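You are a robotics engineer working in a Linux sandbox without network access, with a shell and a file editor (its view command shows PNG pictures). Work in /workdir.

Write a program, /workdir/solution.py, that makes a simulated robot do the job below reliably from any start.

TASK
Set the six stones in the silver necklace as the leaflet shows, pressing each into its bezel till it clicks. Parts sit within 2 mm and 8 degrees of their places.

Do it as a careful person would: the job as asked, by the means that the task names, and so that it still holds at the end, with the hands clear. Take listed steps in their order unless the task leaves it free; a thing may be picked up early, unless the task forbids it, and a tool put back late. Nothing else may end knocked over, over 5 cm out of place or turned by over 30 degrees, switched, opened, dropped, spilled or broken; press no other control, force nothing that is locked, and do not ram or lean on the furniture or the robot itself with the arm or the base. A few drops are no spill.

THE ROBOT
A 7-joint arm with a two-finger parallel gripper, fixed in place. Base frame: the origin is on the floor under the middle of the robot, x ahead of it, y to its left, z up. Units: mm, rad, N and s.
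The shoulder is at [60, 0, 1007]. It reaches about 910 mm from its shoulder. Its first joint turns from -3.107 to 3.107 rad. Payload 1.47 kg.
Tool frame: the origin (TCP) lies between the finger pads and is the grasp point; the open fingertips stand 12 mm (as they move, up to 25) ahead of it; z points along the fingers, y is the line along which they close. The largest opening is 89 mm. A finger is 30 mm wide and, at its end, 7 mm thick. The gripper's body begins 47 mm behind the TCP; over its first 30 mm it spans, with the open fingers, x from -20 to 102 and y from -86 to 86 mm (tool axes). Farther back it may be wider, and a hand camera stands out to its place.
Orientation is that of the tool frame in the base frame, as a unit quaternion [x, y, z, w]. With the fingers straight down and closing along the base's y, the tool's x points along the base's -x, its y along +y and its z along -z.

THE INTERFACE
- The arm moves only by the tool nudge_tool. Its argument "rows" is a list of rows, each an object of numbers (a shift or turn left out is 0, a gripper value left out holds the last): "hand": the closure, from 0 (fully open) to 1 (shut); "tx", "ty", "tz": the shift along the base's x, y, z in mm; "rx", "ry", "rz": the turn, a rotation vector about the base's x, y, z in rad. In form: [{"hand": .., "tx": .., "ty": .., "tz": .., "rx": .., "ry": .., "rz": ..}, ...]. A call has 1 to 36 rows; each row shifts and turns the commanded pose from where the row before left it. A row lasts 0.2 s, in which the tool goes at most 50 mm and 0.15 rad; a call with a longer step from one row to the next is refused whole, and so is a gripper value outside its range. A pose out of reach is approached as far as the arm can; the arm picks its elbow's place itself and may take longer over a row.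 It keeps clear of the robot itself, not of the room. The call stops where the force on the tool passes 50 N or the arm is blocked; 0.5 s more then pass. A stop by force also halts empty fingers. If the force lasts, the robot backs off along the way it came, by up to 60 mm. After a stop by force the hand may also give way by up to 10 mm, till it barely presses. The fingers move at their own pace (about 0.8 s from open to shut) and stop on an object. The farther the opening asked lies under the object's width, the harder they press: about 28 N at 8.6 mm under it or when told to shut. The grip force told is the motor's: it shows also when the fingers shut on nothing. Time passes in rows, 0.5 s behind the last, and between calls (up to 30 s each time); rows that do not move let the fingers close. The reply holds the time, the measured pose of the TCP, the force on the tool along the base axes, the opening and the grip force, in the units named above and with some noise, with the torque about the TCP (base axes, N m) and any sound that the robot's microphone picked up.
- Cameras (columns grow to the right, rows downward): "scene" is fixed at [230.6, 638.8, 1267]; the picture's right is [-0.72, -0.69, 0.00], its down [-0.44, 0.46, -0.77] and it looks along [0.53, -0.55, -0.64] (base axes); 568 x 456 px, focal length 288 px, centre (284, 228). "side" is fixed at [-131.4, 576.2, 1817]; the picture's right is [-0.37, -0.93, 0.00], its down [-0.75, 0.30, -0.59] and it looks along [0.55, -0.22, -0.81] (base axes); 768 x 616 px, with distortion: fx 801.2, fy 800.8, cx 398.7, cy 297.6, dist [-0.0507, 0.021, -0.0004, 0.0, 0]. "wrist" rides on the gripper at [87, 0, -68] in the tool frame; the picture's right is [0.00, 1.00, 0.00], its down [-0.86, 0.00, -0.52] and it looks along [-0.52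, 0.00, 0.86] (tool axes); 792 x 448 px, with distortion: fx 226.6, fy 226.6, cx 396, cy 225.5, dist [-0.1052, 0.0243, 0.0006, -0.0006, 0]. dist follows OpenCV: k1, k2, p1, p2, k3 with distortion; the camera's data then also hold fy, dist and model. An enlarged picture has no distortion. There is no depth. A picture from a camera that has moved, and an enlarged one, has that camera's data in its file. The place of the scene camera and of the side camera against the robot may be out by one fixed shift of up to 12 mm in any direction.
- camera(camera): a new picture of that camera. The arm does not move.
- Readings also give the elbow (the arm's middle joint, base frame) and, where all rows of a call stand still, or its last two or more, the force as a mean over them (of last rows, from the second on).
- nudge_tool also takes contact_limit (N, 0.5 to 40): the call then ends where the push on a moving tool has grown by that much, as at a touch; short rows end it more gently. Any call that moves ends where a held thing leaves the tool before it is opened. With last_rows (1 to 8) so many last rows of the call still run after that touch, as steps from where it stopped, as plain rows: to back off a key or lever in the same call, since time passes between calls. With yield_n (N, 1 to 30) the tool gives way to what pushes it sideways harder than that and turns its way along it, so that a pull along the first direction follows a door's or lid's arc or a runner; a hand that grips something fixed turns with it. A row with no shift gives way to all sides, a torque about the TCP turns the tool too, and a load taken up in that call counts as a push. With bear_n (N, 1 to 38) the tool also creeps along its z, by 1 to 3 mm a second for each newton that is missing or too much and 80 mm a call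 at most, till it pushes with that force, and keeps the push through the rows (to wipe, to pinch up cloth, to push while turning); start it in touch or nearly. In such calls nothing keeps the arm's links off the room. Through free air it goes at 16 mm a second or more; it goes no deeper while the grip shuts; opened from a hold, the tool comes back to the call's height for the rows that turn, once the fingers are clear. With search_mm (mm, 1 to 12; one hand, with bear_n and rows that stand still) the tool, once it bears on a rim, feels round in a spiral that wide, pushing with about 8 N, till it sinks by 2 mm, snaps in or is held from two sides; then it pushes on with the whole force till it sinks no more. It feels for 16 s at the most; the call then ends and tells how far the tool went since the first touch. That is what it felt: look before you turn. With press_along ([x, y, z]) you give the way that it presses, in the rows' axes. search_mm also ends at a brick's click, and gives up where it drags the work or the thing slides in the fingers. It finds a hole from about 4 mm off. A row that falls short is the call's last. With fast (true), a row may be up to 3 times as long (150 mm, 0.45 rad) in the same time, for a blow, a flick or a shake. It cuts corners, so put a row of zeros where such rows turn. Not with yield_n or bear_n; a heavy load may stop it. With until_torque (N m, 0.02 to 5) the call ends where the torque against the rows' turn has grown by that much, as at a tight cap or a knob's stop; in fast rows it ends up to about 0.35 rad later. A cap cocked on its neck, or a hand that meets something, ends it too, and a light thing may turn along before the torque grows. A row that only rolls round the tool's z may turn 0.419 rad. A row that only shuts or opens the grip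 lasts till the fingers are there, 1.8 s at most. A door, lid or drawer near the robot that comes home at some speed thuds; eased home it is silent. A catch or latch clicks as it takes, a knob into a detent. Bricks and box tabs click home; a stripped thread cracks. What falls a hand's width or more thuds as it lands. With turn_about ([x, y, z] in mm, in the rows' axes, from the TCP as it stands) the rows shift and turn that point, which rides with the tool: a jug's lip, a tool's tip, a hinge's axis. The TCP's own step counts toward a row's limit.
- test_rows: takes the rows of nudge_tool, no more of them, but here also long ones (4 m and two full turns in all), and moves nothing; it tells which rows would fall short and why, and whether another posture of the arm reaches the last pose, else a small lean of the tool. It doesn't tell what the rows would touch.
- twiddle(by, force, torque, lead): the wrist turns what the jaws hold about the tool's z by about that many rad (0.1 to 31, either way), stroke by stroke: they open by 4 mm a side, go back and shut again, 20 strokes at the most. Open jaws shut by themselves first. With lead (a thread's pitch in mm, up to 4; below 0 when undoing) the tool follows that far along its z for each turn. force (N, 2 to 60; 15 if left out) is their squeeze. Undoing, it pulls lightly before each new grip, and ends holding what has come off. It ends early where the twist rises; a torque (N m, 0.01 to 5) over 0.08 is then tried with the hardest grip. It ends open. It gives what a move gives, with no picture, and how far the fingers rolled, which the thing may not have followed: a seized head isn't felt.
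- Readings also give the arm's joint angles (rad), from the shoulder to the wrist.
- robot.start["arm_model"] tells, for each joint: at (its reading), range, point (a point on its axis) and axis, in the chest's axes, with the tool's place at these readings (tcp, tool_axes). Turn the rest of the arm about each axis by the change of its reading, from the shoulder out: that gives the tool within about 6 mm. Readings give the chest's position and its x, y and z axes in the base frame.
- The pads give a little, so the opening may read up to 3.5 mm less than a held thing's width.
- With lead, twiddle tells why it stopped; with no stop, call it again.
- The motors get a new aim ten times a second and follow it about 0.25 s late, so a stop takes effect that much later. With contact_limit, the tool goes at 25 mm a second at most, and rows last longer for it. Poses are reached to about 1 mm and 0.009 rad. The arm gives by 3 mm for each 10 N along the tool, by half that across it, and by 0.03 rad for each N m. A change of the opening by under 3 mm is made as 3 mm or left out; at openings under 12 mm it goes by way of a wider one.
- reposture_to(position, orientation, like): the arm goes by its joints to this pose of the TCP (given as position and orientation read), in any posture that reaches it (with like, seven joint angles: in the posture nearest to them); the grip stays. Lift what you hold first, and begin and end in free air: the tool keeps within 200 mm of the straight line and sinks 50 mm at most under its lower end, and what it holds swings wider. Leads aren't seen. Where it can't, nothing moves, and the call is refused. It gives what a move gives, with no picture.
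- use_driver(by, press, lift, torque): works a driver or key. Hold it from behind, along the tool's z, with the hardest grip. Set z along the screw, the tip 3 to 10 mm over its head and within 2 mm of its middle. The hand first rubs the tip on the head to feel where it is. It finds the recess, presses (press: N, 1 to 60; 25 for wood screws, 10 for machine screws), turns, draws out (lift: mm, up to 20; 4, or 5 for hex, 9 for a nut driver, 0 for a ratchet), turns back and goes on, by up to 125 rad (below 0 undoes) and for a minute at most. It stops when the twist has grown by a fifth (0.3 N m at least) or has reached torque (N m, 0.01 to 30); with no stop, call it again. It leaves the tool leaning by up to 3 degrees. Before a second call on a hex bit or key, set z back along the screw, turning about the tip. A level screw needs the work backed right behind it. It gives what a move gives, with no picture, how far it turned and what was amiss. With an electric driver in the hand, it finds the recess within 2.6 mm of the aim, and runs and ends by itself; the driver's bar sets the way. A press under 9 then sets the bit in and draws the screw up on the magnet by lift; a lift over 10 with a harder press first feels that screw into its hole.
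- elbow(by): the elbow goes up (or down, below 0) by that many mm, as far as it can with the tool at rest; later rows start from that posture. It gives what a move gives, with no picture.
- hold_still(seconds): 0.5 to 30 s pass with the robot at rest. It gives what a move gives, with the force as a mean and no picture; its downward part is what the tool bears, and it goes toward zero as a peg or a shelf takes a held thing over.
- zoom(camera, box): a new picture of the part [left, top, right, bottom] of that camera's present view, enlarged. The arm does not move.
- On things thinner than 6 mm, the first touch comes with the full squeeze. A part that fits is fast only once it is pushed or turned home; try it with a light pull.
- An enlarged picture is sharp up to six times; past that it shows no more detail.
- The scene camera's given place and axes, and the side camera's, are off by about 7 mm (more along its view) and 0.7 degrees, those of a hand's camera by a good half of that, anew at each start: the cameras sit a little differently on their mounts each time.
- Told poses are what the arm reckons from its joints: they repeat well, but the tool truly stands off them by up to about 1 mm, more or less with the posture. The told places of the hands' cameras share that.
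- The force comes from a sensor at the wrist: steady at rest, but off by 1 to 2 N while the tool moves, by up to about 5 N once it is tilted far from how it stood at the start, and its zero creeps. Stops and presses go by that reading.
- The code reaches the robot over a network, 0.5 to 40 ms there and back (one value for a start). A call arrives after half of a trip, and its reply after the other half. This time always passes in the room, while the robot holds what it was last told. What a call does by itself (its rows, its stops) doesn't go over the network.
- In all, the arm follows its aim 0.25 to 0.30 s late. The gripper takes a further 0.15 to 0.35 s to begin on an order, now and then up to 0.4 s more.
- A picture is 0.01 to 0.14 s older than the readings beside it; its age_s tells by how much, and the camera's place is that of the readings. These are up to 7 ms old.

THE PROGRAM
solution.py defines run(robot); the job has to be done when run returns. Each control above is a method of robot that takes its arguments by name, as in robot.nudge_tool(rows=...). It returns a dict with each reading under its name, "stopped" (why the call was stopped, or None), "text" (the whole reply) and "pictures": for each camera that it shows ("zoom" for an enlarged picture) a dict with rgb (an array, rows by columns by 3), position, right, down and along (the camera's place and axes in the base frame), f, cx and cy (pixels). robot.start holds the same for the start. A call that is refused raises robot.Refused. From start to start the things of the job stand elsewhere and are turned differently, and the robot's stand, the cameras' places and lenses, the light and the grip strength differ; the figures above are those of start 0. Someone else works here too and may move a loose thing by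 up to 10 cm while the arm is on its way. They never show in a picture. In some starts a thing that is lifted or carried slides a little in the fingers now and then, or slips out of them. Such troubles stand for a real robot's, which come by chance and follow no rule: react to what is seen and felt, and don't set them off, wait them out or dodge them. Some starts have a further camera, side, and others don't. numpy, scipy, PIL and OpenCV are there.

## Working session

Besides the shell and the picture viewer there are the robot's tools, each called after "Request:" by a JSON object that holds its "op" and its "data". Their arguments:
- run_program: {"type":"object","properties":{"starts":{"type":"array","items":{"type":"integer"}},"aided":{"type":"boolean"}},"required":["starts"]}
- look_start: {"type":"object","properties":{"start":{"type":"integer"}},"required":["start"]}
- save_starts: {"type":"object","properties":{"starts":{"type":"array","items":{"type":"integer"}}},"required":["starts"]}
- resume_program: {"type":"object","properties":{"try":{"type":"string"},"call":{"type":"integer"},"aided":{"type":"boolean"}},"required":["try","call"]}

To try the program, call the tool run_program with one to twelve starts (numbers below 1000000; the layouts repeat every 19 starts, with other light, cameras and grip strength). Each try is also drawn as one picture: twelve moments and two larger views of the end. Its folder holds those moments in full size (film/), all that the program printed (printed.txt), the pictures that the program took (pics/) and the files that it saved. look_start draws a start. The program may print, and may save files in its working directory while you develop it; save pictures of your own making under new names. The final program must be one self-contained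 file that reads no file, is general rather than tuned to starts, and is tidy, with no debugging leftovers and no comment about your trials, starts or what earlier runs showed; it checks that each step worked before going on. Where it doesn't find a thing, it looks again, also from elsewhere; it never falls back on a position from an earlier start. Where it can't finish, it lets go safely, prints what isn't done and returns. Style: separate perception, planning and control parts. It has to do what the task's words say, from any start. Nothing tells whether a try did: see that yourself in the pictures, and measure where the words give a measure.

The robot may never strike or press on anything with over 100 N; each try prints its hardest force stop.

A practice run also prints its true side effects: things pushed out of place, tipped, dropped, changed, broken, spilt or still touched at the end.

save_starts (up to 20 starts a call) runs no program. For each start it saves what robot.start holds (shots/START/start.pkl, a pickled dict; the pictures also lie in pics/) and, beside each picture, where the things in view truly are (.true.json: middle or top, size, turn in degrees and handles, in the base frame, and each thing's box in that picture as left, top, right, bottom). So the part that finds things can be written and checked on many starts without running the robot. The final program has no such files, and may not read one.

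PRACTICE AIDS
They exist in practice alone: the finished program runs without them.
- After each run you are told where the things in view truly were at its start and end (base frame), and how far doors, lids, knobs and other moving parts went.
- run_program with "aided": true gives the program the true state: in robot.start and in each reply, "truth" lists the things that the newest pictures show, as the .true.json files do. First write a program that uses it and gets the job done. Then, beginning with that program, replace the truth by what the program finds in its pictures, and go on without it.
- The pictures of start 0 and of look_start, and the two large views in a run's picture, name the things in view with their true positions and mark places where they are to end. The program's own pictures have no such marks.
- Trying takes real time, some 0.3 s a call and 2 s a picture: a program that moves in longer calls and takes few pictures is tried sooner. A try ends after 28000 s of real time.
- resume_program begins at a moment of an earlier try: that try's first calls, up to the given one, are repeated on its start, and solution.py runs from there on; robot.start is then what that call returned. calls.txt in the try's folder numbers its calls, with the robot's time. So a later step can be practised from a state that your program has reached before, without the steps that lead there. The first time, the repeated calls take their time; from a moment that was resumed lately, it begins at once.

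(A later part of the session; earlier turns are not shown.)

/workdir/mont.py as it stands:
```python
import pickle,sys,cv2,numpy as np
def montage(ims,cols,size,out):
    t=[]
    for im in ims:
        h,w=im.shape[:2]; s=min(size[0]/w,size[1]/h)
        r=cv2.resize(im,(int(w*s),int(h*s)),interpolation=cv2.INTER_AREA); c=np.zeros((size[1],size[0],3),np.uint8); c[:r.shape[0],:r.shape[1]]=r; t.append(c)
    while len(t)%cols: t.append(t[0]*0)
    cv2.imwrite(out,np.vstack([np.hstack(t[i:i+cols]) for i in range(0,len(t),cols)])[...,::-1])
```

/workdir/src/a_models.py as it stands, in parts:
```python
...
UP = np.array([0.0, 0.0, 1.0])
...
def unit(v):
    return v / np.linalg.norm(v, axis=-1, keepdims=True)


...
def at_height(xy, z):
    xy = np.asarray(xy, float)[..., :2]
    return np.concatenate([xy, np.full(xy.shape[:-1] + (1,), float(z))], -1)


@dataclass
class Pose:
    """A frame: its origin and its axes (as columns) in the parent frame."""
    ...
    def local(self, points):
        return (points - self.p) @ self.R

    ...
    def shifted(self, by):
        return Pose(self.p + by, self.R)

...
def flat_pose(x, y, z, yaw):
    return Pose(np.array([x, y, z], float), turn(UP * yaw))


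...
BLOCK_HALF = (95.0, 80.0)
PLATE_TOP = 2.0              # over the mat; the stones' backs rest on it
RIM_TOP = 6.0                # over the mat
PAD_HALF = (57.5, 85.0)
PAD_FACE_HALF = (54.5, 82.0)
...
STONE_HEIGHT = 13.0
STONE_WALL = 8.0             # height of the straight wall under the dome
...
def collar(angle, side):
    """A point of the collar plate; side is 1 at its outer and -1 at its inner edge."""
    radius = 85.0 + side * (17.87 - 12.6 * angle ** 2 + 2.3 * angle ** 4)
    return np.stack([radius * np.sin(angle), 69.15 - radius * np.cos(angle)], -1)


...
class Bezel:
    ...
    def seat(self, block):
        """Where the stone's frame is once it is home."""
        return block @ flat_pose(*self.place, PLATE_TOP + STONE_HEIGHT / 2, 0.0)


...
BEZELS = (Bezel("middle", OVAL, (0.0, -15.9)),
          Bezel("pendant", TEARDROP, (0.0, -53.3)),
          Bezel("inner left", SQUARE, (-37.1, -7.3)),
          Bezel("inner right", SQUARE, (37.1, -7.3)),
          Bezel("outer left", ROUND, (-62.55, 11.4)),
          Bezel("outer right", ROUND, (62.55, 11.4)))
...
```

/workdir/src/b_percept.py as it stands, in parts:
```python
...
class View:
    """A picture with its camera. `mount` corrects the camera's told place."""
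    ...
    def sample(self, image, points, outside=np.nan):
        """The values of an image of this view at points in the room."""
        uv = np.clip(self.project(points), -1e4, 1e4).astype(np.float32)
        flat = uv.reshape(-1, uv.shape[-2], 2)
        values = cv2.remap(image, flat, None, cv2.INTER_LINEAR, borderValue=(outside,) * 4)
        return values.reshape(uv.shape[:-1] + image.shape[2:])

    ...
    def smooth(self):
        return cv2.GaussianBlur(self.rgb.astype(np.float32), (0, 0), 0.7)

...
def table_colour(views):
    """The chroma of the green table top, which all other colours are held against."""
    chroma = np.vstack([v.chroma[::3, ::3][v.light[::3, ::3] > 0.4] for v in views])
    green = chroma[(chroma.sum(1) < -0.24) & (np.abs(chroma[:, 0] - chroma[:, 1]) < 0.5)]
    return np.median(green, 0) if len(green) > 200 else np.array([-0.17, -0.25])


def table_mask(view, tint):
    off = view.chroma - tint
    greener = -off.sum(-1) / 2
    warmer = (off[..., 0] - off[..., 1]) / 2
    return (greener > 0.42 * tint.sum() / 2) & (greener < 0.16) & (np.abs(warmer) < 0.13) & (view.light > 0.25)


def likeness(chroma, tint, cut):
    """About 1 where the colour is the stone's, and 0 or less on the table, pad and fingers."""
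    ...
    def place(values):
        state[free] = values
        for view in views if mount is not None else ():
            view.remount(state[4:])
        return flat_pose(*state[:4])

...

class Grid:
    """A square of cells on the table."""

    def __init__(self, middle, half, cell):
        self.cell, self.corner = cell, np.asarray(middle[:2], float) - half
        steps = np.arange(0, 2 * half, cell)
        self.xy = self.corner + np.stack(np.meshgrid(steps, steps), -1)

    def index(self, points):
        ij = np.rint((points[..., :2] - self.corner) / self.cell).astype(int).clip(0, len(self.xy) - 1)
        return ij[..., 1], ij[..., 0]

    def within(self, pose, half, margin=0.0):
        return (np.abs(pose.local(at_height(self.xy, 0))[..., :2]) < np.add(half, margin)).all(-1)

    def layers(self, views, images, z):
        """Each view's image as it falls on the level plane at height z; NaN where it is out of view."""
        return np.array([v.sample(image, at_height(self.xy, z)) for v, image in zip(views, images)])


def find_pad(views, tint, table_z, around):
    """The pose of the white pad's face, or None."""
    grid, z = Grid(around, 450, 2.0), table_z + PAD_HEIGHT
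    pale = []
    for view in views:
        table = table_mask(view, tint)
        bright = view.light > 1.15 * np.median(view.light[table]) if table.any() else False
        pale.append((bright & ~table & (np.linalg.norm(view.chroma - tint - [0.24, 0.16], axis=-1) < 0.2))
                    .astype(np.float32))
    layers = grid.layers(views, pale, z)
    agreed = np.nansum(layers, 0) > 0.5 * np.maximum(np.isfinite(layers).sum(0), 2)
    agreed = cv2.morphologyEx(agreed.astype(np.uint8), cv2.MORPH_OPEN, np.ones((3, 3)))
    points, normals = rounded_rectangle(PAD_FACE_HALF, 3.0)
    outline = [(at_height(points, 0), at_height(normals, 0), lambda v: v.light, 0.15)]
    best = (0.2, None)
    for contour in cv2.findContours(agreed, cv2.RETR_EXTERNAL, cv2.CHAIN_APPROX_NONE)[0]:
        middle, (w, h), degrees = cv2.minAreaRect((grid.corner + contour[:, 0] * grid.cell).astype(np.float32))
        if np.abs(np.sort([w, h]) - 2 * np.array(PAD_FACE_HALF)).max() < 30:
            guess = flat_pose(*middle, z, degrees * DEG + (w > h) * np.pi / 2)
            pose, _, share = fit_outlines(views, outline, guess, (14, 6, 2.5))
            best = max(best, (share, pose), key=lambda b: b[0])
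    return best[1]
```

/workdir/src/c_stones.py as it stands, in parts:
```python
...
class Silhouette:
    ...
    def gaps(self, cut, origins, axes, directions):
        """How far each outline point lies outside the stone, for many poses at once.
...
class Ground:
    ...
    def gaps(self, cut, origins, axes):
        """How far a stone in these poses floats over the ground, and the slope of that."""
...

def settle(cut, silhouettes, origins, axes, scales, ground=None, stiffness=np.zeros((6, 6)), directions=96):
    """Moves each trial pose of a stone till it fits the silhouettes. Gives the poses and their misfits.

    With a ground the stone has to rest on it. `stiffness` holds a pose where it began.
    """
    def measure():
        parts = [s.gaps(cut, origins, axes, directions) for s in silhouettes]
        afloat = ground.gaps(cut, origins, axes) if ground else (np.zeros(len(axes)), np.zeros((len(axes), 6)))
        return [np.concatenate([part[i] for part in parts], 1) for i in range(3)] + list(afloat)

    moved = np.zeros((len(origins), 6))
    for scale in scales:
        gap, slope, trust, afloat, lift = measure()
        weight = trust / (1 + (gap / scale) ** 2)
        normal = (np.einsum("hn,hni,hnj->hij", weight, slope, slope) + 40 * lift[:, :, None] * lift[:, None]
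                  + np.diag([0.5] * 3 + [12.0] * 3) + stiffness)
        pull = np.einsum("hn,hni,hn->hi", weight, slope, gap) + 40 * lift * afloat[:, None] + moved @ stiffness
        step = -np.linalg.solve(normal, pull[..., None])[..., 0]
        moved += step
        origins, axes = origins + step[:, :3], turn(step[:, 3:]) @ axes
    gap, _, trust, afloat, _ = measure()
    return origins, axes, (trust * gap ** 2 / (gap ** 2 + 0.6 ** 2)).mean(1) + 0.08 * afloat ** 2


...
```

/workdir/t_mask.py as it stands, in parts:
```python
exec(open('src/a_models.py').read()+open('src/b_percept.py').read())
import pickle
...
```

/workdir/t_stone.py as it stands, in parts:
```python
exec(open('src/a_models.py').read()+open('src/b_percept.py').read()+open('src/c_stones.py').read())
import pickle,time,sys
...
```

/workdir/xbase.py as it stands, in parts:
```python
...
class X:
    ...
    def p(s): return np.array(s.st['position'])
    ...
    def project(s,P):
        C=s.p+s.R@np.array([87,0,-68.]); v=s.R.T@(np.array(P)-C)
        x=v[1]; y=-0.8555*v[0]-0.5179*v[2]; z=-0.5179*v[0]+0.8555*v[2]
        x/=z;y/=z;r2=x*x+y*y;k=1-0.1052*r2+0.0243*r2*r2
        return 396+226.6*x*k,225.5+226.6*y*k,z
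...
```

```bash
cd /workdir; python3 - <<'E'
import re
a=open('src/a_models.py').read()
a=a.replace('''PLATE_TOP = 2.0              # over the mat; the stones' backs rest on it
RIM_TOP = 6.0                # over the mat
''','''PLATE_TOP = 2.0              # this and the next two are heights over the mat
RIM_TOP = 6.0
LOOSE_BACK = 2.6             # the back of a stone that lies in its bezel, not yet pressed
CLICK_DEPTH = 1.2            # how far it sinks as it clicks
''')
a=a.replace('''        """Where the stone's frame is once it is home."""
        return block @ flat_pose(*self.place, PLATE_TOP + STONE_HEIGHT / 2, 0.0)''','''        """Where the stone's frame is when it lies in the bezel, before it is pressed."""
        return block @ flat_pose(*self.place, LOOSE_BACK + STONE_HEIGHT / 2, 0.0)''')
a+='''
FAR = 30.0                   # distances are not told apart beyond this


class Grid:
    """A square of cells on a level plane."""

    def __init__(self, middle, half, cell):
        self.cell, self.corner = cell, np.asarray(middle[:2], float) - half
        steps = np.arange(0, 2 * half, cell)
        self.xy = self.corner + np.stack(np.meshgrid(steps, steps), -1)

    def fill(self, polygon):
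        """The mask of the cells inside a polygon."""
        corners = np.rint((np.asarray(polygon)[:, :2] - self.corner) / self.cell * 16).astype(np.int32)
        return cv2.fillPoly(np.zeros(self.xy.shape[:2], np.uint8), [corners], 1, shift=4) > 0

    def outside(self, mask):
        """Each cell's distance from the mask's edge; below 0 within the mask."""
        away, within = (np.minimum(cv2.distanceTransform(m.astype(np.uint8), cv2.DIST_L2, cv2.DIST_MASK_PRECISE), 1e4)
                        for m in (~mask, mask))
        return np.where(mask, 0.5 - within, away - 0.5) * self.cell

    def read(self, field, points):
        at = (points[..., 1::-1] - self.corner[::-1]) / self.cell
        return ndimage.map_coordinates(field, at.reshape(-1, 2).T, order=1, mode="nearest").reshape(at.shape[:-1])


@dataclass
class Slab:
    """An upright prism: a level shape, as the distances from its edge in a frame on its top face."""
    top: Pose
    grid: Grid
    field: np.ndarray

    @classmethod
    def of(cls, top, outline, grow=0.0, cell=0.5):
        grid = Grid((0, 0), np.abs(outline).max() + grow + FAR, cell)
        return cls(top, grid, grid.outside(grid.fill(outline)) - grow + cell / 2)

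    def aside(self, points):
        return self.grid.read(self.field, self.top.local(points))

    def distance(self, points):
        aside, above = self.aside(points), points[..., 2] - self.top.p[2]
        return np.hypot(np.maximum(aside, 0), np.maximum(above, 0)) + np.minimum(np.maximum(aside, above), 0)


@dataclass
class Ground:
    """The table with things on it, each made of slabs."""
    table_z: float
    slabs: list

    def plus(self, slabs):
        return Ground(self.table_z, self.slabs + slabs)

    def distance(self, points, far=FAR):
        """How far the points are from anything solid; below 0 inside."""
        found = np.minimum(points[..., 2] - self.table_z, far)
        for slab in self.slabs:
            low = points[..., 2] < slab.top.p[2] + far
            found[low] = np.minimum(found[low], slab.distance(points[low]))
        return found

    def height(self, xy, margin=0.0):
        points = at_height(xy, 0)
        return np.max([np.full(points.shape[:-1], self.table_z)]
                      + [np.where(s.aside(points) < margin, s.top.p[2], self.table_z) for s in self.slabs], 0)


def rectangle(half):
    return np.array([(1, 1), (-1, 1), (-1, -1), (1, -1)]) * np.asarray(half)


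def block_slabs(block, filled):
    """The block with its plate, the rims of the bezels, and the stones in the filled ones."""
    angles = np.linspace(-1.0, 1.0, 40)
    slabs = [Slab.of(block, rectangle(BLOCK_HALF)),
             Slab.of(block.shifted(UP * PLATE_TOP), np.vstack([collar(angles, 1), collar(angles[::-1], -1)]))]
    for bezel in BEZELS:
        seat = block @ flat_pose(*bezel.place, 0.0, 0.0)
        rim = Slab.of(seat.shifted(UP * RIM_TOP), bezel.cut.outline, 1.35, cell=0.25)
        slabs.append(Slab(rim.top, rim.grid, np.abs(rim.field) - 0.85))
        if bezel in filled:
            back = LOOSE_BACK - CLICK_DEPTH
            slabs += [Slab.of(seat.shifted(UP * (back + height)), bezel.cut.outline * scale)
                      for height, scale in ((STONE_WALL + 1.5, 1.0), (STONE_HEIGHT, 0.8))]
    return slabs
'''
open('src/a_models.py','w').write(a)

b=open('src/b_percept.py').read()
i=b.index('class Grid:'); j=b.index('def find_pad')
b=b[:i]+b[j:]
b=b.replace('''    layers = grid.layers(views, pale, z)
''','''    layers = np.array([view.sample(image, at_height(grid.xy, z)) for view, image in zip(views, pale)])
''')
b=b.replace('''    return (greener > 0.42 * tint.sum() / 2) & (greener < 0.16) & (np.abs(warmer) < 0.13) & (view.light > 0.25)
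''','''    mask = (greener > 0.42 * tint.sum() / 2) & (greener < 0.16) & (np.abs(warmer) < 0.13)
    mask &= (view.light > 0.25) & (view.smooth[..., 0] < 245)
    return cv2.morphologyEx(mask.astype(np.uint8), cv2.MORPH_OPEN, np.ones((3, 3))) > 0
''')
open('src/b_percept.py','w').write(b)

c=open('src/c_stones.py').read()
i=c.index('@dataclass\nclass Ground'); j=c.index('def settle')
c=c[:i]+'''def gaps_to_ground(ground, cut, origins, axes):
    """How far a stone in these poses floats over the ground, and the slope of that."""
    arms = np.einsum("hij,vj->hvi", axes, cut.vertices)
    distance = ground.distance(arms + origins[:, None], far=8.0)
    near = np.exp(-(distance - distance.min(1, keepdims=True)) / 0.15)
    arm = np.einsum("hv,hvi->hi", near / near.sum(1, keepdims=True), arms)
    probes = ground.distance((origins + arm)[:, None] + 0.5 * np.vstack([np.eye(3), -np.eye(3)]))
    outward = probes[:, :3] - probes[:, 3:]
    return distance.min(1), np.concatenate([outward, np.cross(arm, outward)], -1)


'''+c[j:]
c=c.replace('ground.gaps(cut, origins, axes) if ground','gaps_to_ground(ground, cut, origins, axes) if ground')
open('src/c_stones.py','w').write(c)
E
cat > src/d_survey.py <<'E'
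# ---- The whole table --------------------------------------------------

@dataclass(eq=False)
class Sighting:
    """A patch of a stone's colour and size."""
    cut: Cut
    place: np.ndarray
    score: float


def spot_stones(views, tint, ground, around):
    """Places that look like a stone in most of the views that show them, the likeliest first."""
    grid = Grid(around, 480, 2.0)
    points = at_height(grid.xy, 0) + UP * (ground.height(grid.xy)[..., None] + STONE_WALL)
    chromas = [view.sample(view.chroma, points) for view in views]
    sightings = []
    for cut in CUTS:
        reach = np.arange(-18, 19) * grid.cell
        radii = np.hypot(*np.meshgrid(reach, reach))
        core, ring = radii < 0.62 * cut.radius, np.abs(radii - cut.radius - 13) < 4
        scores = []
        for view, chroma in zip(views, chromas):
            like = np.nan_to_num(likeness(chroma, tint, cut)).clip(0, 0.8)
            inner, outer = (cv2.filter2D(like, -1, kernel / kernel.sum()) for kernel in (core, ring))
            steep = unit(view.pose.p - points)[..., 2] > 0.55
            scores.append(np.where(np.isfinite(chroma[..., 0]) & steep, inner - 1.3 * outer, -9.0))
        scores = np.sort(scores, 0)[::-1]
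        shown = (scores > -9).sum(0)
        kept = np.arange(len(views))[:, None, None] < np.maximum(np.ceil(0.75 * shown), 2)
        score = (scores.clip(0) * kept).sum(0) / kept.sum(0)
        peaks = (score > 0.2) & (score == cv2.dilate(score, (radii < 14).astype(np.uint8)))
        sightings += [Sighting(cut, place, value) for place, value in zip(points[peaks], score[peaks])]
    return sorted(sightings, key=lambda s: -s.score)


class Clutter:
    """What else stands on the table, found by where the views do not show its green top.

    Slim things, like the bottles, are carved down to their outline by the rays that pass them. Wide
    ones, like the tray and the leaflet, are taken to rise from their foot as steeply as an easel.
    """
    SLIM_HEIGHTS = (0, 7, 14, 22, 32, 44, 56, 68, 80, 92)
    WIDE_HEIGHTS = (35, 60, 92, 130, 170, 220, 280, 350)
    STEEPEST = 2.8

    def __init__(self, views, tint, ground, around):
        self.grid = grid = Grid(around, 560, 2.0)
        self.table_z = ground.table_z
        masks = [table_mask(view, tint).astype(np.float32) for view in views]
        self.passed = [np.any([view.sample(mask, at_height(grid.xy, self.table_z + height), 0.0) > 0.5
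                               for view, mask in zip(views, masks)], 0) for height in self.SLIM_HEIGHTS]
        self.known = ground.height(grid.xy, margin=3.0) > self.table_z
        self.table = self.hull(self.largest(self.passed[0] | self.known))
        base = np.linalg.norm(grid.xy, axis=-1) < 330
        self.room = self.hull(self.table | base)

    def largest(self, mask):
        labels, _ = ndimage.label(self.grid.outside(mask) < -4)
        return self.grid.outside(labels == 1 + np.bincount(labels.ravel())[1:].argmax()) < 5

    def hull(self, mask):
        return self.grid.fill(cv2.convexHull(self.grid.xy[mask].astype(np.float32))[:, 0])

    def slabs(self, without=None):
        """The clutter as slabs, leaving out a stone that is about to be taken."""
        grid = self.grid
        lifted = np.zeros_like(self.known)
        if without is not None:
            footprint = cv2.convexHull(without.points[:, :2].astype(np.float32))[:, 0]
            lifted = grid.outside(grid.fill(footprint)) < 3.5
        taken = ~(self.passed[0] | self.known | lifted) & (self.table | ~self.room)
        taken = grid.outside(grid.outside(taken) < -3) < 2.5
        wide = grid.outside(grid.outside(taken) < -32) < 34
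        near_slim = (grid.outside(taken & ~wide) < 10) & ~lifted
        layers = [(12.0, ~self.table), (1e3, ~self.room)]
        layers += [(top, near_slim & ~passed) for top, passed in zip(self.SLIM_HEIGHTS[1:], self.passed)]
        depth = -grid.outside(wide)
        layers += [(top, depth * self.STEEPEST > low - self.WIDE_HEIGHTS[0] / 2 if low else wide)
                   for low, top in zip((0,) + self.WIDE_HEIGHTS, self.WIDE_HEIGHTS)]
        return [Slab(flat_pose(0, 0, self.table_z + top, 0), grid, grid.outside(mask)) for top, mask in layers]


E
cat > t_map.py <<'E'
import glob
exec(''.join(open(f).read() for f in sorted(glob.glob('src/[a-d]*.py'))))
import pickle,time,json
from mont import montage
np.set_printoptions(precision=1,suppress=True)
ims=[]
for s in (1,4,6,7,12,17):
    d=f'runs/008_start{s}'; L=pickle.load(open(d+'/log.pkl','rb')); bp,bR,m=pickle.load(open(d+'/cal.pkl','rb'))
    V=[View(l,m) for l in L if l['tag'] in('wide','first')]; tint=table_colour(V); t0=time.time()
    pad=find_pad(V,tint,bp[2]-22,bp); G=Ground(bp[2]-22,[Slab.of(pad,rectangle(PAD_HALF))]+block_slabs(Pose(bp,bR),[])); t1=time.time()
    mid=(pad.p+bp)/2; S=spot_stones(V,tint,G,mid); t2=time.time(); C=Clutter(V,tint,G,mid); t3=time.time(); W=G.plus(C.slabs()); t4=time.time()
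    print(s,np.diff([t0,t1,t2,t3,t4]))
    T=[[l for l in L if l['tag']==f'stone{i}'][0]['stone'] for i in range(6)]
    H=W.height(C.grid.xy)-G.table_z; im=cv2.applyColorMap(np.clip(np.sqrt(H/400)*255,0,255).astype(np.uint8),cv2.COLORMAP_TURBO)[...,::-1].copy()
    for x in S:
        e=min((np.linalg.norm((x.place-t['centre'])[:2]),t['name']) for t in T if t['name'].startswith(x.cut.name))
        print('   ',x.cut.name[:5],round(x.score,2),round(e[0],1),'' if e[0]<8 else ('FALSE',x.place,W.height(x.place)-G.table_z))
        cv2.circle(im,tuple(((x.place[:2]-C.grid.corner)/2).astype(int)),8,(255,255,255),1)
    ims.append(im[::-1][60:-60,60:-60])
montage(ims,3,(600,600),'v/m.png')
E
python3 t_map.py
```

```text
1 [0.8 2.3 4.5 0.2]
    red t 0.79 1.4 
    blue  0.79 1.4 
    yello 0.77 1.4 
    green 0.73 2.8 
    yello 0.72 1.0 
    green 0.65 1.4 
    yello 0.4 355.7 ('FALSE', array([714. , 619. , 737.3]), np.float64(1000.0))
    yello 0.4 357.6 ('FALSE', array([714. , 621. , 737.3]), np.float64(1000.0))
    yello 0.4 310.5 ('FALSE', array([752. , 557. , 737.3]), np.float64(1000.0))
    yello 0.4 282.2 ('FALSE', array([770. , 515. , 737.3]), np.float64(170.0))
    blue  0.4 355.6 ('FALSE', array([724. , 551. , 737.3]), np.float64(280.0))
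    yello 0.39 268.0 ('FALSE', array([806. , 469. , 737.3]), np.float64(92.0))
    green 0.38 267.9 ('FALSE', array([712. , 581. , 737.3]), np.float64(1000.0))
    green 0.37 256.5 ('FALSE', array([730. , 565. , 737.3]), np.float64(1000.0))
    yello 0.31 278.2 ('FALSE', array([876. , 385. , 737.3]), np.float64(130.0))
    yello 0.3 379.8 ('FALSE', array([644. , 655. , 737.3]), np.float64(1000.0))
    blue  0.27 146.2 ('FALSE', array([680. ,  65. , 737.3]), np.float64(92.0))
    blue  0.27 215.7 ('FALSE', array([812. , 401. , 737.3]), np.float64(220.0))
    blue  0.27 216.3 ('FALSE', array([814. , 401. , 737.3]), np.float64(220.0))
    blue  0.27 217.6 ('FALSE', array([812. , 403. , 737.3]), np.float64(220.0))
    blue  0.27 218.2 ('FALSE', array([814. , 403. , 737.3]), np.float64(220.0))
    blue  0.27 197.5 ('FALSE', array([824. , 377. , 737.3]), np.float64(220.0))
    yello 0.27 250.2 ('FALSE', array([818. , 429. , 737.3]), np.float64(170.0))
    green 0.26 180.7 ('FALSE', array([802. , 431. , 737.3]), np.float64(170.0))
    red t 0.26 171.0 ('FALSE', array([748. , 111. , 737.3]), np.float64(0.0))
    green 0.26 191.1 ('FALSE', array([840. , 385. , 737.3]), np.float64(220.0))
    yello 0.26 274.8 ('FALSE', array([886. , 345. , 737.3]), np.float64(35.0))
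    green 0.26 221.2 ('FALSE', array([744. , 523. , 737.3]), np.float64(280.0))
    green 0.25 175.0 ('FALSE', array([814. , 403. , 737.3]), np.float64(220.0))
    red t 0.25 535.8 ('FALSE', array([322. , 603. , 737.3]), np.float64(92.0))
    yello 0.23 283.7 ('FALSE', array([964. , 145. , 737.3]), np.float64(60.0))
    green 0.23 192.9 ('FALSE', array([850. , 357. , 737.3]), np.float64(130.0))
    yello 0.23 348.6 ('FALSE', array([272. , 295. , 737.3]), np.float64(92.0))
    green 0.22 200.6 ('FALSE', array([832. , 423. , 737.3]), np.float64(220.0))
    blue  0.22 224.1 ('FALSE', array([840. , 399. , 737.3]), np.float64(220.0))
    yello 0.21 357.3 ('FALSE', array([312. , 457. , 737.3]), np.float64(92.0))
    red t 0.2 112.0 ('FALSE', array([784. , 389. , 737.3]), np.float64(130.0))
    yello 0.2 253.4 ('FALSE', array([926. , 189. , 737.3]), np.float64(60.0))
4 [0.4 2.  3.1 0.1]
    blue  0.78 0.4 
    yello 0.74 1.7 
    yello 0.73 1.0 
    red t 0.73 3.1 
    green 0.68 1.9 
    green 0.65 1.0 
    blue  0.4 190.2 ('FALSE', array([ 772.6, -190.9,  736.4]), np.float64(280.0))
    blue  0.4 189.3 ('FALSE', array([ 770.6, -188.9,  736.4]), np.float64(280.0))
    blue  0.4 191.1 ('FALSE', array([ 772.6, -188.9,  736.4]), np.float64(280.0))
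    blue  0.4 318.5 ('FALSE', array([812.6, -34.9, 736.4]), np.float64(92.0))
    blue  0.4 320.0 ('FALSE', array([812.6, -32.9, 736.4]), np.float64(92.0))
    blue  0.4 321.3 ('FALSE', array([814.6, -32.9, 736.4]), np.float64(92.0))
    blue  0.4 322.8 ('FALSE', array([814.6, -30.9, 736.4]), np.float64(92.0))
    yello 0.4 465.7 ('FALSE', array([860.6,  23.1, 736.4]), np.float64(1000.0))
    yello 0.4 396.8 ('FALSE', array([824.6, -90.9, 736.4]), np.float64(220.0))
    yello 0.4 376.9 ('FALSE', array([ 810.6, -134.9,  736.4]), np.float64(350.0))
    green 0.4 367.1 ('FALSE', array([832.6,  -0.9, 736.4]), np.float64(1000.0))
    yello 0.39 375.1 ('FALSE', array([ 802.6, -240.9,  736.4]), np.float64(170.0))
    green 0.39 319.5 ('FALSE', array([810.6, -66.9, 736.4]), np.float64(170.0))
    green 0.39 267.2 ('FALSE', array([ 784.6, -158.9,  736.4]), np.float64(280.0))
    green 0.39 251.5 ('FALSE', array([ 776.6, -198.9,  736.4]), np.float64(280.0))
    yello 0.3 473.4 ('FALSE', array([828.6,  97.1, 736.4]), np.float64(1000.0))
    red t 0.27 362.7 ('FALSE', array([778.6, -30.9, 736.4]), np.float64(170.0))
    blue  0.27 170.5 ('FALSE', array([ 764.6, -224.9,  736.4]), np.float64(220.0))
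    green 0.26 251.8 ('FALSE', array([ 778.6, -218.9,  736.4]), np.float64(220.0))
    blue  0.26 185.1 ('FALSE', array([ 426.6, -334.9,  736.4]), np.float64(92.0))
    yello 0.25 376.9 ('FALSE', array([ 790.6, -290.9,  736.4]), np.float64(0.0))
    yello 0.25 312.5 ('FALSE', array([302.6, 117.1, 736.4]), np.float64(92.0))
    green 0.25 245.3 ('FALSE', array([ 770.6, -258.9,  736.4]), np.float64(130.0))
    yello 0.23 324.1 ('FALSE', array([ 688.6, -414.9,  736.4]), np.float64(60.0))
    red t 0.21 93.2 ('FALSE', array([ 492.6, -368.9,  736.4]), np.float64(0.0))
6 [0.6 2.1 4.5 0.2]
    red t 0.78 3.2 
    blue  0.78 1.6 
    green 0.78 2.8 
    yello 0.78 1.2 
    yello 0.77 1.2 
    green 0.75 1.8 
    green 0.55 278.8 ('FALSE', array([835.4, -29.2, 736.1]), np.float64(280.0))
    yello 0.41 360.3 ('FALSE', array([ 833.4, -211.2,  736.1]), np.float64(220.0))
    blue  0.4 281.7 ('FALSE', array([821.4, -57.2, 736.1]), np.float64(350.0))
    blue  0.4 282.9 ('FALSE', array([821.4, -55.2, 736.1]), np.float64(350.0))
    blue  0.4 284.5 ('FALSE', array([823.4, -55.2, 736.1]), np.float64(350.0))
    blue  0.4 284.2 ('FALSE', array([821.4, -53.2, 736.1]), np.float64(350.0))
    blue  0.4 285.7 ('FALSE', array([823.4, -53.2, 736.1]), np.float64(350.0))
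    blue  0.4 321.2 ('FALSE', array([827.4,  -5.2, 736.1]), np.float64(220.0))
    blue  0.4 324.1 ('FALSE', array([829.4,  -3.2, 736.1]), np.float64(220.0))
    yello 0.4 401.3 ('FALSE', array([863.4,  -5.2, 736.1]), np.float64(170.0))
    yello 0.4 376.9 ('FALSE', array([847.4, -55.2, 736.1]), np.float64(220.0))
    yello 0.4 358.9 ('FALSE', array([ 833.4, -155.2,  736.1]), np.float64(350.0))
    yello 0.33 444.0 ('FALSE', array([839.4, 152.8, 736.1]), np.float64(92.0))
    green 0.33 243.4 ('FALSE', array([823.4, -85.2, 736.1]), np.float64(350.0))
    yello 0.3 347.5 ('FALSE', array([ 529.4, -517.2,  736.1]), np.float64(130.0))
    yello 0.29 322.6 ('FALSE', array([ 303.4, -447.2,  736.1]), np.float64(130.0))
    yello 0.29 393.4 ('FALSE', array([825.4,  76.8, 736.1]), np.float64(60.0))
    blue  0.27 208.4 ('FALSE', array([ 801.4, -171.2,  736.1]), np.float64(280.0))
    blue  0.27 198.4 ('FALSE', array([ 799.4, -207.2,  736.1]), np.float64(280.0))
    red t 0.27 193.6 ('FALSE', array([787.4, -47.2, 736.1]), np.float64(220.0))
    green 0.26 211.5 ('FALSE', array([ 807.4, -177.2,  736.1]), np.float64(280.0))
    green 0.26 218.9 ('FALSE', array([ 813.4, -197.2,  736.1]), np.float64(280.0))
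    blue  0.26 190.6 ('FALSE', array([ 793.4, -243.2,  736.1]), np.float64(170.0))
    red t 0.26 212.3 ('FALSE', array([791.4, -13.2, 736.1]), np.float64(220.0))
    green 0.26 218.2 ('FALSE', array([ 811.4, -137.2,  736.1]), np.float64(280.0))
    yello 0.26 306.7 ('FALSE', array([ 685.4, -397.2,  736.1]), np.float64(60.0))
    yello 0.25 314.5 ('FALSE', array([303.4, 166.8, 736.1]), np.float64(92.0))
    yello 0.25 287.0 ('FALSE', array([ 685.4, -369.2,  736.1]), np.float64(60.0))
    yello 0.25 341.7 ('FALSE', array([ 685.4, -443.2,  736.1]), np.float64(60.0))
    yello 0.24 345.6 ('FALSE', array([ 809.4, -261.2,  736.1]), np.float64(92.0))
    green 0.23 221.2 ('FALSE', array([ 807.4, -237.2,  736.1]), np.float64(170.0))
    yello 0.23 368.6 ('FALSE', array([ 301.4, -499.2,  736.1]), np.float64(92.0))
    green 0.23 210.3 ('FALSE', array([ 801.4, -217.2,  736.1]), np.float64(220.0))
    blue  0.2 195.6 ('FALSE', array([ 413.4, -283.2,  736.1]), np.float64(92.0))
7 [0.6 1.9 3.3 0.2]
    green 0.8 1.7 
    yello 0.72 1.3 
    red t 0.72 4.4 
    blue  0.71 2.8 
    yello 0.71 1.9 
    green 0.65 1.9 
    blue  0.4 279.6 ('FALSE', array([784.3, -60.5, 737.4]), np.float64(92.0))
    blue  0.4 279.7 ('FALSE', array([784.3, -58.5, 737.4]), np.float64(92.0))
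    blue  0.4 281.7 ('FALSE', array([786.3, -58.5, 737.4]), np.float64(92.0))
    blue  0.4 281.9 ('FALSE', array([786.3, -56.5, 737.4]), np.float64(92.0))
    blue  0.4 283.9 ('FALSE', array([788.3, -56.5, 737.4]), np.float64(92.0))
    blue  0.4 348.4 ('FALSE', array([804.3, 103.5, 737.4]), np.float64(92.0))
    blue  0.4 350.2 ('FALSE', array([806.3, 103.5, 737.4]), np.float64(60.0))
    blue  0.4 351.2 ('FALSE', array([806.3, 105.5, 737.4]), np.float64(60.0))
    blue  0.4 280.2 ('FALSE', array([784.3, -98.5, 737.4]), np.float64(220.0))
    yello 0.4 245.5 ('FALSE', array([ 828.3, -104.5,  737.4]), np.float64(170.0))
    yello 0.4 325.1 ('FALSE', array([826.3,  47.5, 737.4]), np.float64(130.0))
    yello 0.4 288.1 ('FALSE', array([816.3,   3.5, 737.4]), np.float64(92.0))
    green 0.39 229.1 ('FALSE', array([798.3, -86.5, 737.4]), np.float64(170.0))
    green 0.39 370.3 ('FALSE', array([820.3, 139.5, 737.4]), np.float64(1000.0000000000001))
    green 0.39 246.0 ('FALSE', array([794.3, -26.5, 737.4]), np.float64(92.0))
    green 0.38 310.7 ('FALSE', array([806.3,  69.5, 737.4]), np.float64(170.0))
    green 0.36 226.2 ('FALSE', array([790.3, -68.5, 737.4]), np.float64(130.0))
    blue  0.28 172.5 ('FALSE', array([ 426.3, -228.5,  737.4]), np.float64(80.0))
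    red t 0.26 362.4 ('FALSE', array([766.3,  97.5, 737.4]), np.float64(170.0))
    yello 0.25 453.2 ('FALSE', array([302.3, 217.5, 737.4]), np.float64(92.0))
    yello 0.23 162.9 ('FALSE', array([ 688.3, -314.5,  737.4]), np.float64(60.0))
    green 0.22 221.4 ('FALSE', array([ 796.3, -130.5,  737.4]), np.float64(92.0))
12 [0.7 2.3 3.2 0.2]
    green 0.79 0.6 
    red t 0.79 2.6 
    blue  0.78 0.7 
    yello 0.72 2.5 
    yello 0.72 2.9 
    green 0.62 2.5 
    blue  0.45 244.8 ('FALSE', array([739.4, 460.5, 736.9]), np.float64(170.0))
    blue  0.4 255.8 ('FALSE', array([719.4, 490.5, 736.9]), np.float64(280.0))
    blue  0.4 257.5 ('FALSE', array([719.4, 492.5, 736.9]), np.float64(280.0))
    blue  0.4 258.6 ('FALSE', array([721.4, 492.5, 736.9]), np.float64(280.0))
    blue  0.4 259.1 ('FALSE', array([719.4, 494.5, 736.9]), np.float64(280.0))
    blue  0.4 260.2 ('FALSE', array([721.4, 494.5, 736.9]), np.float64(280.0))
    blue  0.4 261.9 ('FALSE', array([721.4, 496.5, 736.9]), np.float64(280.0))
    blue  0.4 263.5 ('FALSE', array([721.4, 498.5, 736.9]), np.float64(280.0))
    blue  0.4 351.9 ('FALSE', array([623.4, 628.5, 736.9]), np.float64(280.0))
    yello 0.4 318.7 ('FALSE', array([803.4, 438.5, 736.9]), np.float64(92.0))
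    yello 0.39 303.9 ('FALSE', array([739.4, 526.5, 736.9]), np.float64(350.0))
    yello 0.39 316.5 ('FALSE', array([779.4, 488.5, 736.9]), np.float64(220.0))
    green 0.39 217.9 ('FALSE', array([649.4, 608.5, 736.9]), np.float64(350.0))
    green 0.39 209.9 ('FALSE', array([749.4, 482.5, 736.9]), np.float64(220.0))
    green 0.38 206.1 ('FALSE', array([687.4, 568.5, 736.9]), np.float64(350.0))
    yello 0.34 315.1 ('FALSE', array([675.4, 600.5, 736.9]), np.float64(350.0))
    green 0.32 222.8 ('FALSE', array([771.4, 446.5, 736.9]), np.float64(92.0))
    red t 0.31 275.7 ('FALSE', array([705.4, 438.5, 736.9]), np.float64(130.0))
    yello 0.29 352.8 ('FALSE', array([567.4, 684.5, 736.9]), np.float64(92.0))
    red t 0.27 290.5 ('FALSE', array([599.4, 596.5, 736.9]), np.float64(280.0))
    blue  0.27 148.1 ('FALSE', array([537.4, 136.5, 736.9]), np.float64(92.0))
    green 0.26 188.2 ('FALSE', array([703.4, 524.5, 736.9]), np.float64(280.0))
    blue  0.26 314.8 ('FALSE', array([661.4, 582.5, 736.9]), np.float64(350.0))
    red t 0.25 284.7 ('FALSE', array([625.4, 570.5, 736.9]), np.float64(280.0))
    yello 0.24 304.4 ('FALSE', array([129.4, 366.5, 736.9]), np.float64(92.0))
    red t 0.22 293.1 ('FALSE', array([333.4, 622.5, 736.9]), np.float64(92.0))
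    yello 0.22 297.2 ('FALSE', array([787.4, 258.5, 736.9]), np.float64(60.0))
    yello 0.21 368.9 ('FALSE', array([169.4, 526.5, 736.9]), np.float64(92.0))
17 [0.7 2.2 3.3 0.2]
    blue  0.79 0.8 
    yello 0.76 1.1 
    yello 0.75 1.5 
    red t 0.69 3.9 
    green 0.66 2.2 
    green 0.66 1.8 
    yello 0.4 501.2 ('FALSE', array([541.8, 698.2, 736.7]), np.float64(1000.0))
    blue  0.4 445.5 ('FALSE', array([563.8, 624.2, 736.7]), np.float64(60.0))
    blue  0.4 345.9 ('FALSE', array([677.8, 510.2, 736.7]), np.float64(280.0))
    blue  0.4 346.5 ('FALSE', array([679.8, 510.2, 736.7]), np.float64(280.0))
    blue  0.4 348.4 ('FALSE', array([679.8, 512.2, 736.7]), np.float64(280.0))
    yello 0.4 403.4 ('FALSE', array([617.8, 608.2, 736.7]), np.float64(92.0))
    yello 0.4 324.0 ('FALSE', array([739.8, 510.2, 736.7]), np.float64(170.0))
    green 0.4 306.5 ('FALSE', array([589.8, 608.2, 736.7]), np.float64(92.0))
    green 0.39 252.9 ('FALSE', array([659.8, 536.2, 736.7]), np.float64(280.0))
    yello 0.39 333.1 ('FALSE', array([681.8, 534.2, 736.7]), np.float64(220.0))
    green 0.39 245.3 ('FALSE', array([707.8, 500.2, 736.7]), np.float64(220.0))
    green 0.39 359.5 ('FALSE', array([547.8, 662.2, 736.7]), np.float64(1000.0))
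    green 0.39 233.2 ('FALSE', array([679.8, 504.2, 736.7]), np.float64(280.0))
    blue  0.39 322.7 ('FALSE', array([693.8, 480.2, 736.7]), np.float64(220.0))
    red t 0.29 367.1 ('FALSE', array([543.8, 598.2, 736.7]), np.float64(170.0))
    red t 0.27 304.8 ('FALSE', array([665.8, 462.2, 736.7]), np.float64(130.0))
    blue  0.25 79.2 ('FALSE', array([569.8, 100.2, 736.7]), np.float64(92.0))
    yello 0.25 402.4 ('FALSE', array([167.8, 332.2, 736.7]), np.float64(92.0))
    yello 0.24 269.4 ('FALSE', array([605.8, -99.8, 736.7]), np.float64(92.0))
    red t 0.22 217.4 ('FALSE', array([633.8, 118.2, 736.7]), np.float64(0.0))
    yello 0.21 361.9 ('FALSE', array([653.8, 566.2, 736.7]), np.float64(220.0))
    yello 0.2 186.2 ('FALSE', array([815.8, 228.2, 736.7]), np.float64(60.0))
    red t 0.2 193.3 ('FALSE', array([621.8, 144.2, 736.7]), np.float64(80.0))
```

View /workdir/v/m.png

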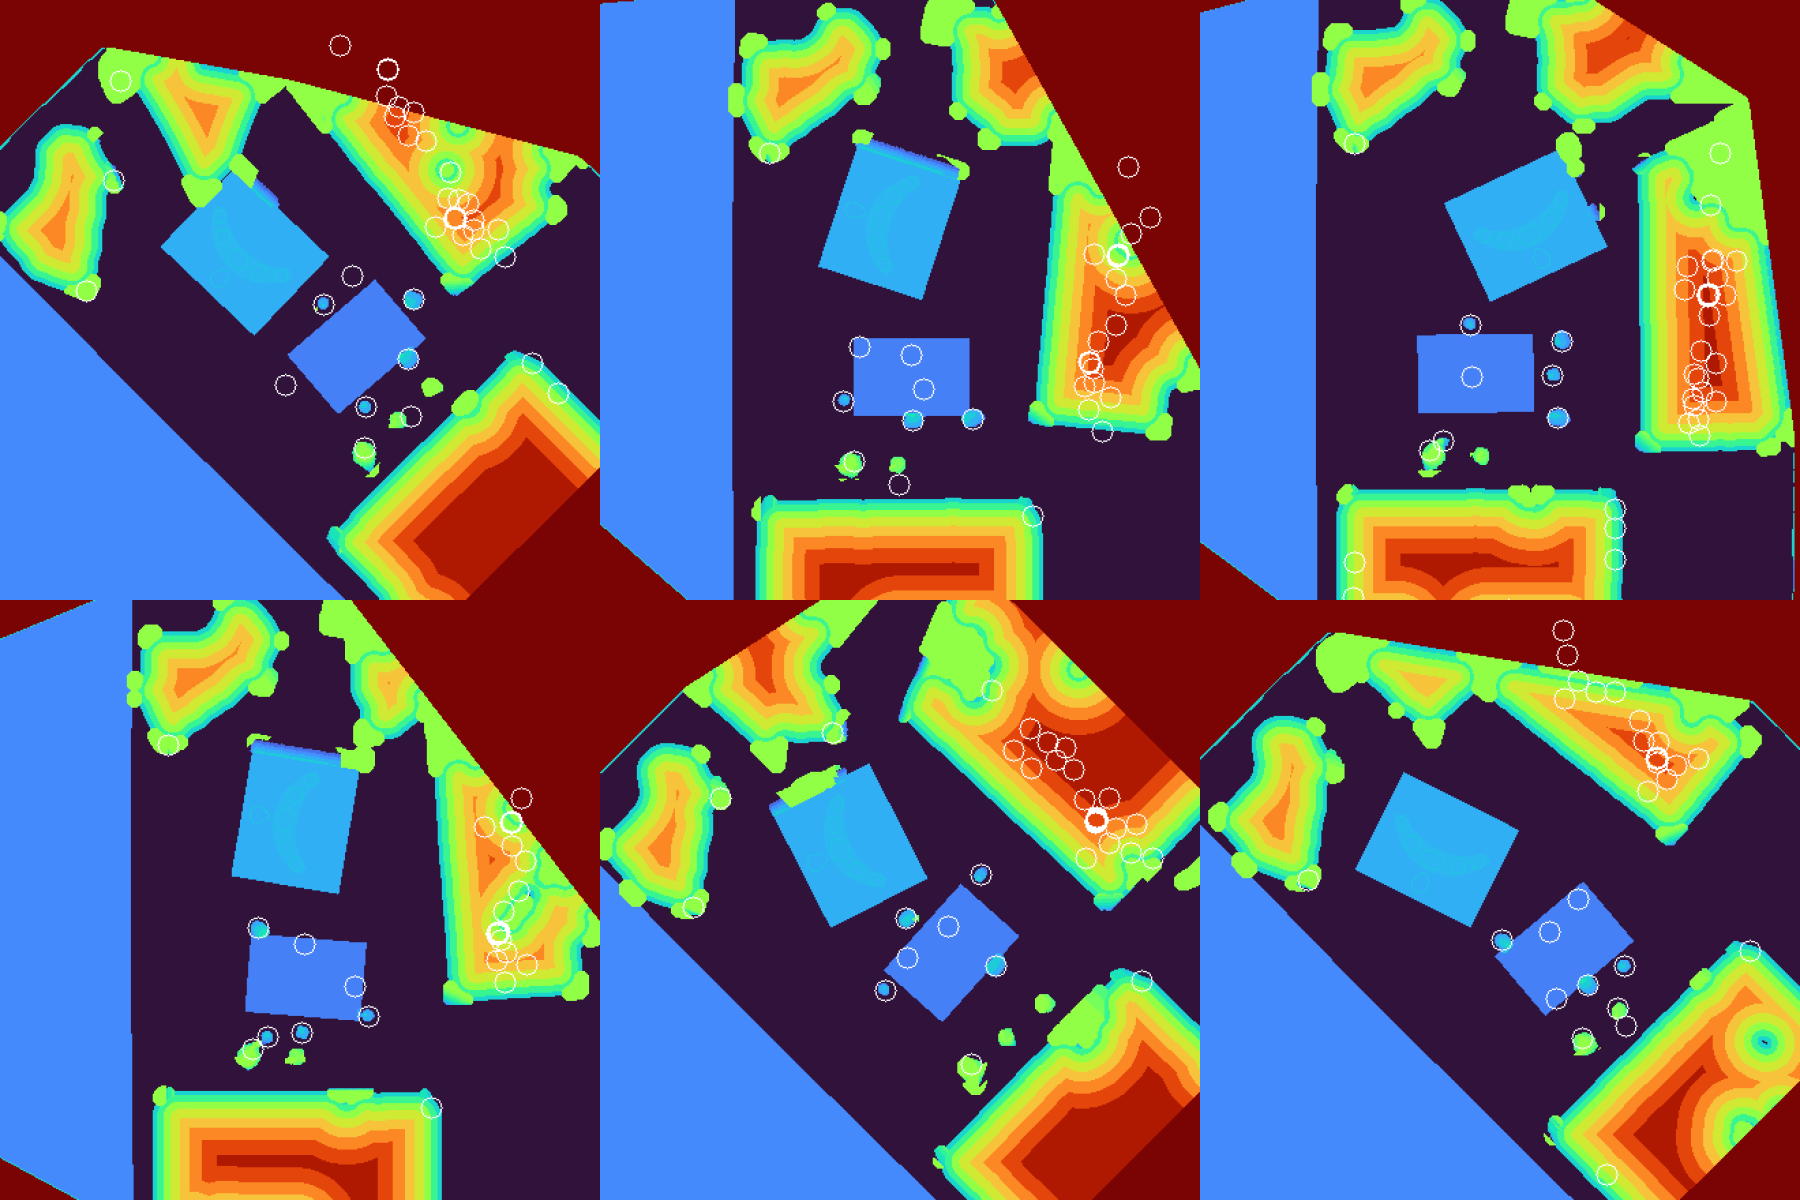

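```bash
cd /workdir; cat > t_b.py <<'E'
import glob
exec(''.join(open(f).read() for f in sorted(glob.glob('src/[a-d]*.py'))))
import pickle
from mont import montage
ims=[]
for s,P in ((6,(560,-291)),(7,(560,-241))):
    d=f'runs/008_start{s}'; L=pickle.load(open(d+'/log.pkl','rb')); bp,bR,m=pickle.load(open(d+'/cal.pkl','rb'))
    V=[View(l,m) for l in L if l['tag'] in('wide',)]; tint=table_colour(V)
    for v in V:
        u,w=v.project(at_height(P,760)).astype(int); 
        if not(60<u<732 and 0<w<400): continue
        w=max(w,60); mk=table_mask(v,tint)[w-60:w+60,u-60:u+60]; im=cv2.resize(v.rgb[w-60:w+60,u-60:u+60],None,fx=3,fy=3,interpolation=cv2.INTER_NEAREST)
        mk=cv2.resize(mk.astype(np.uint8),None,fx=3,fy=3,interpolation=cv2.INTER_NEAREST); im[cv2.morphologyEx(mk,cv2.MORPH_GRADIENT,np.ones((2,2)))>0]=(255,0,255); ims.append(im)
        q=at_height(P,745); print(s,v.sample(v.smooth,q[None]).round(),v.sample(v.light,q[None]).round(2),(v.sample(v.chroma,q[None])-tint).round(2),tint.round(2))
montage(ims[:8],4,(360,360),'v/m.png')
E
python3 t_b.py
```

```text
6 [[20. 18. 12.]] [0.23] [[ 0.16 -0.01]] [-0.1  -0.33]
6 [[14. 13.  8.]] [0.15] [[ 0.14 -0.02]] [-0.1  -0.33]
6 [[14. 14.  9.]] [0.17] [[0.1  0.01]] [-0.1  -0.33]
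6 [[54. 48. 32.]] [0.57] [[ 0.22 -0.03]] [-0.1  -0.33]
6 [[14. 12.  7.]] [0.14] [[ 0.21 -0.03]] [-0.1  -0.33]
6 [[18. 18. 13.]] [0.2] [[0.11 0.05]] [-0.1  -0.33]
7 [[24. 24. 19.]] [0.21] [[0.14 0.07]] [-0.14 -0.26]
7 [[22. 24. 19.]] [0.2] [[0.08 0.04]] [-0.14 -0.26]
7 [[19. 20. 14.]] [0.15] [[ 0.1  -0.02]] [-0.14 -0.26]
7 [[18. 17. 11.]] [0.16] [[ 0.19 -0.08]] [-0.14 -0.26]
7 [[21. 23. 17.]] [0.19] [[0.1 0. ]] [-0.14 -0.26]
7 [[37. 40. 28.]] [0.37] [[ 0.08 -0.05]] [-0.14 -0.26]
```

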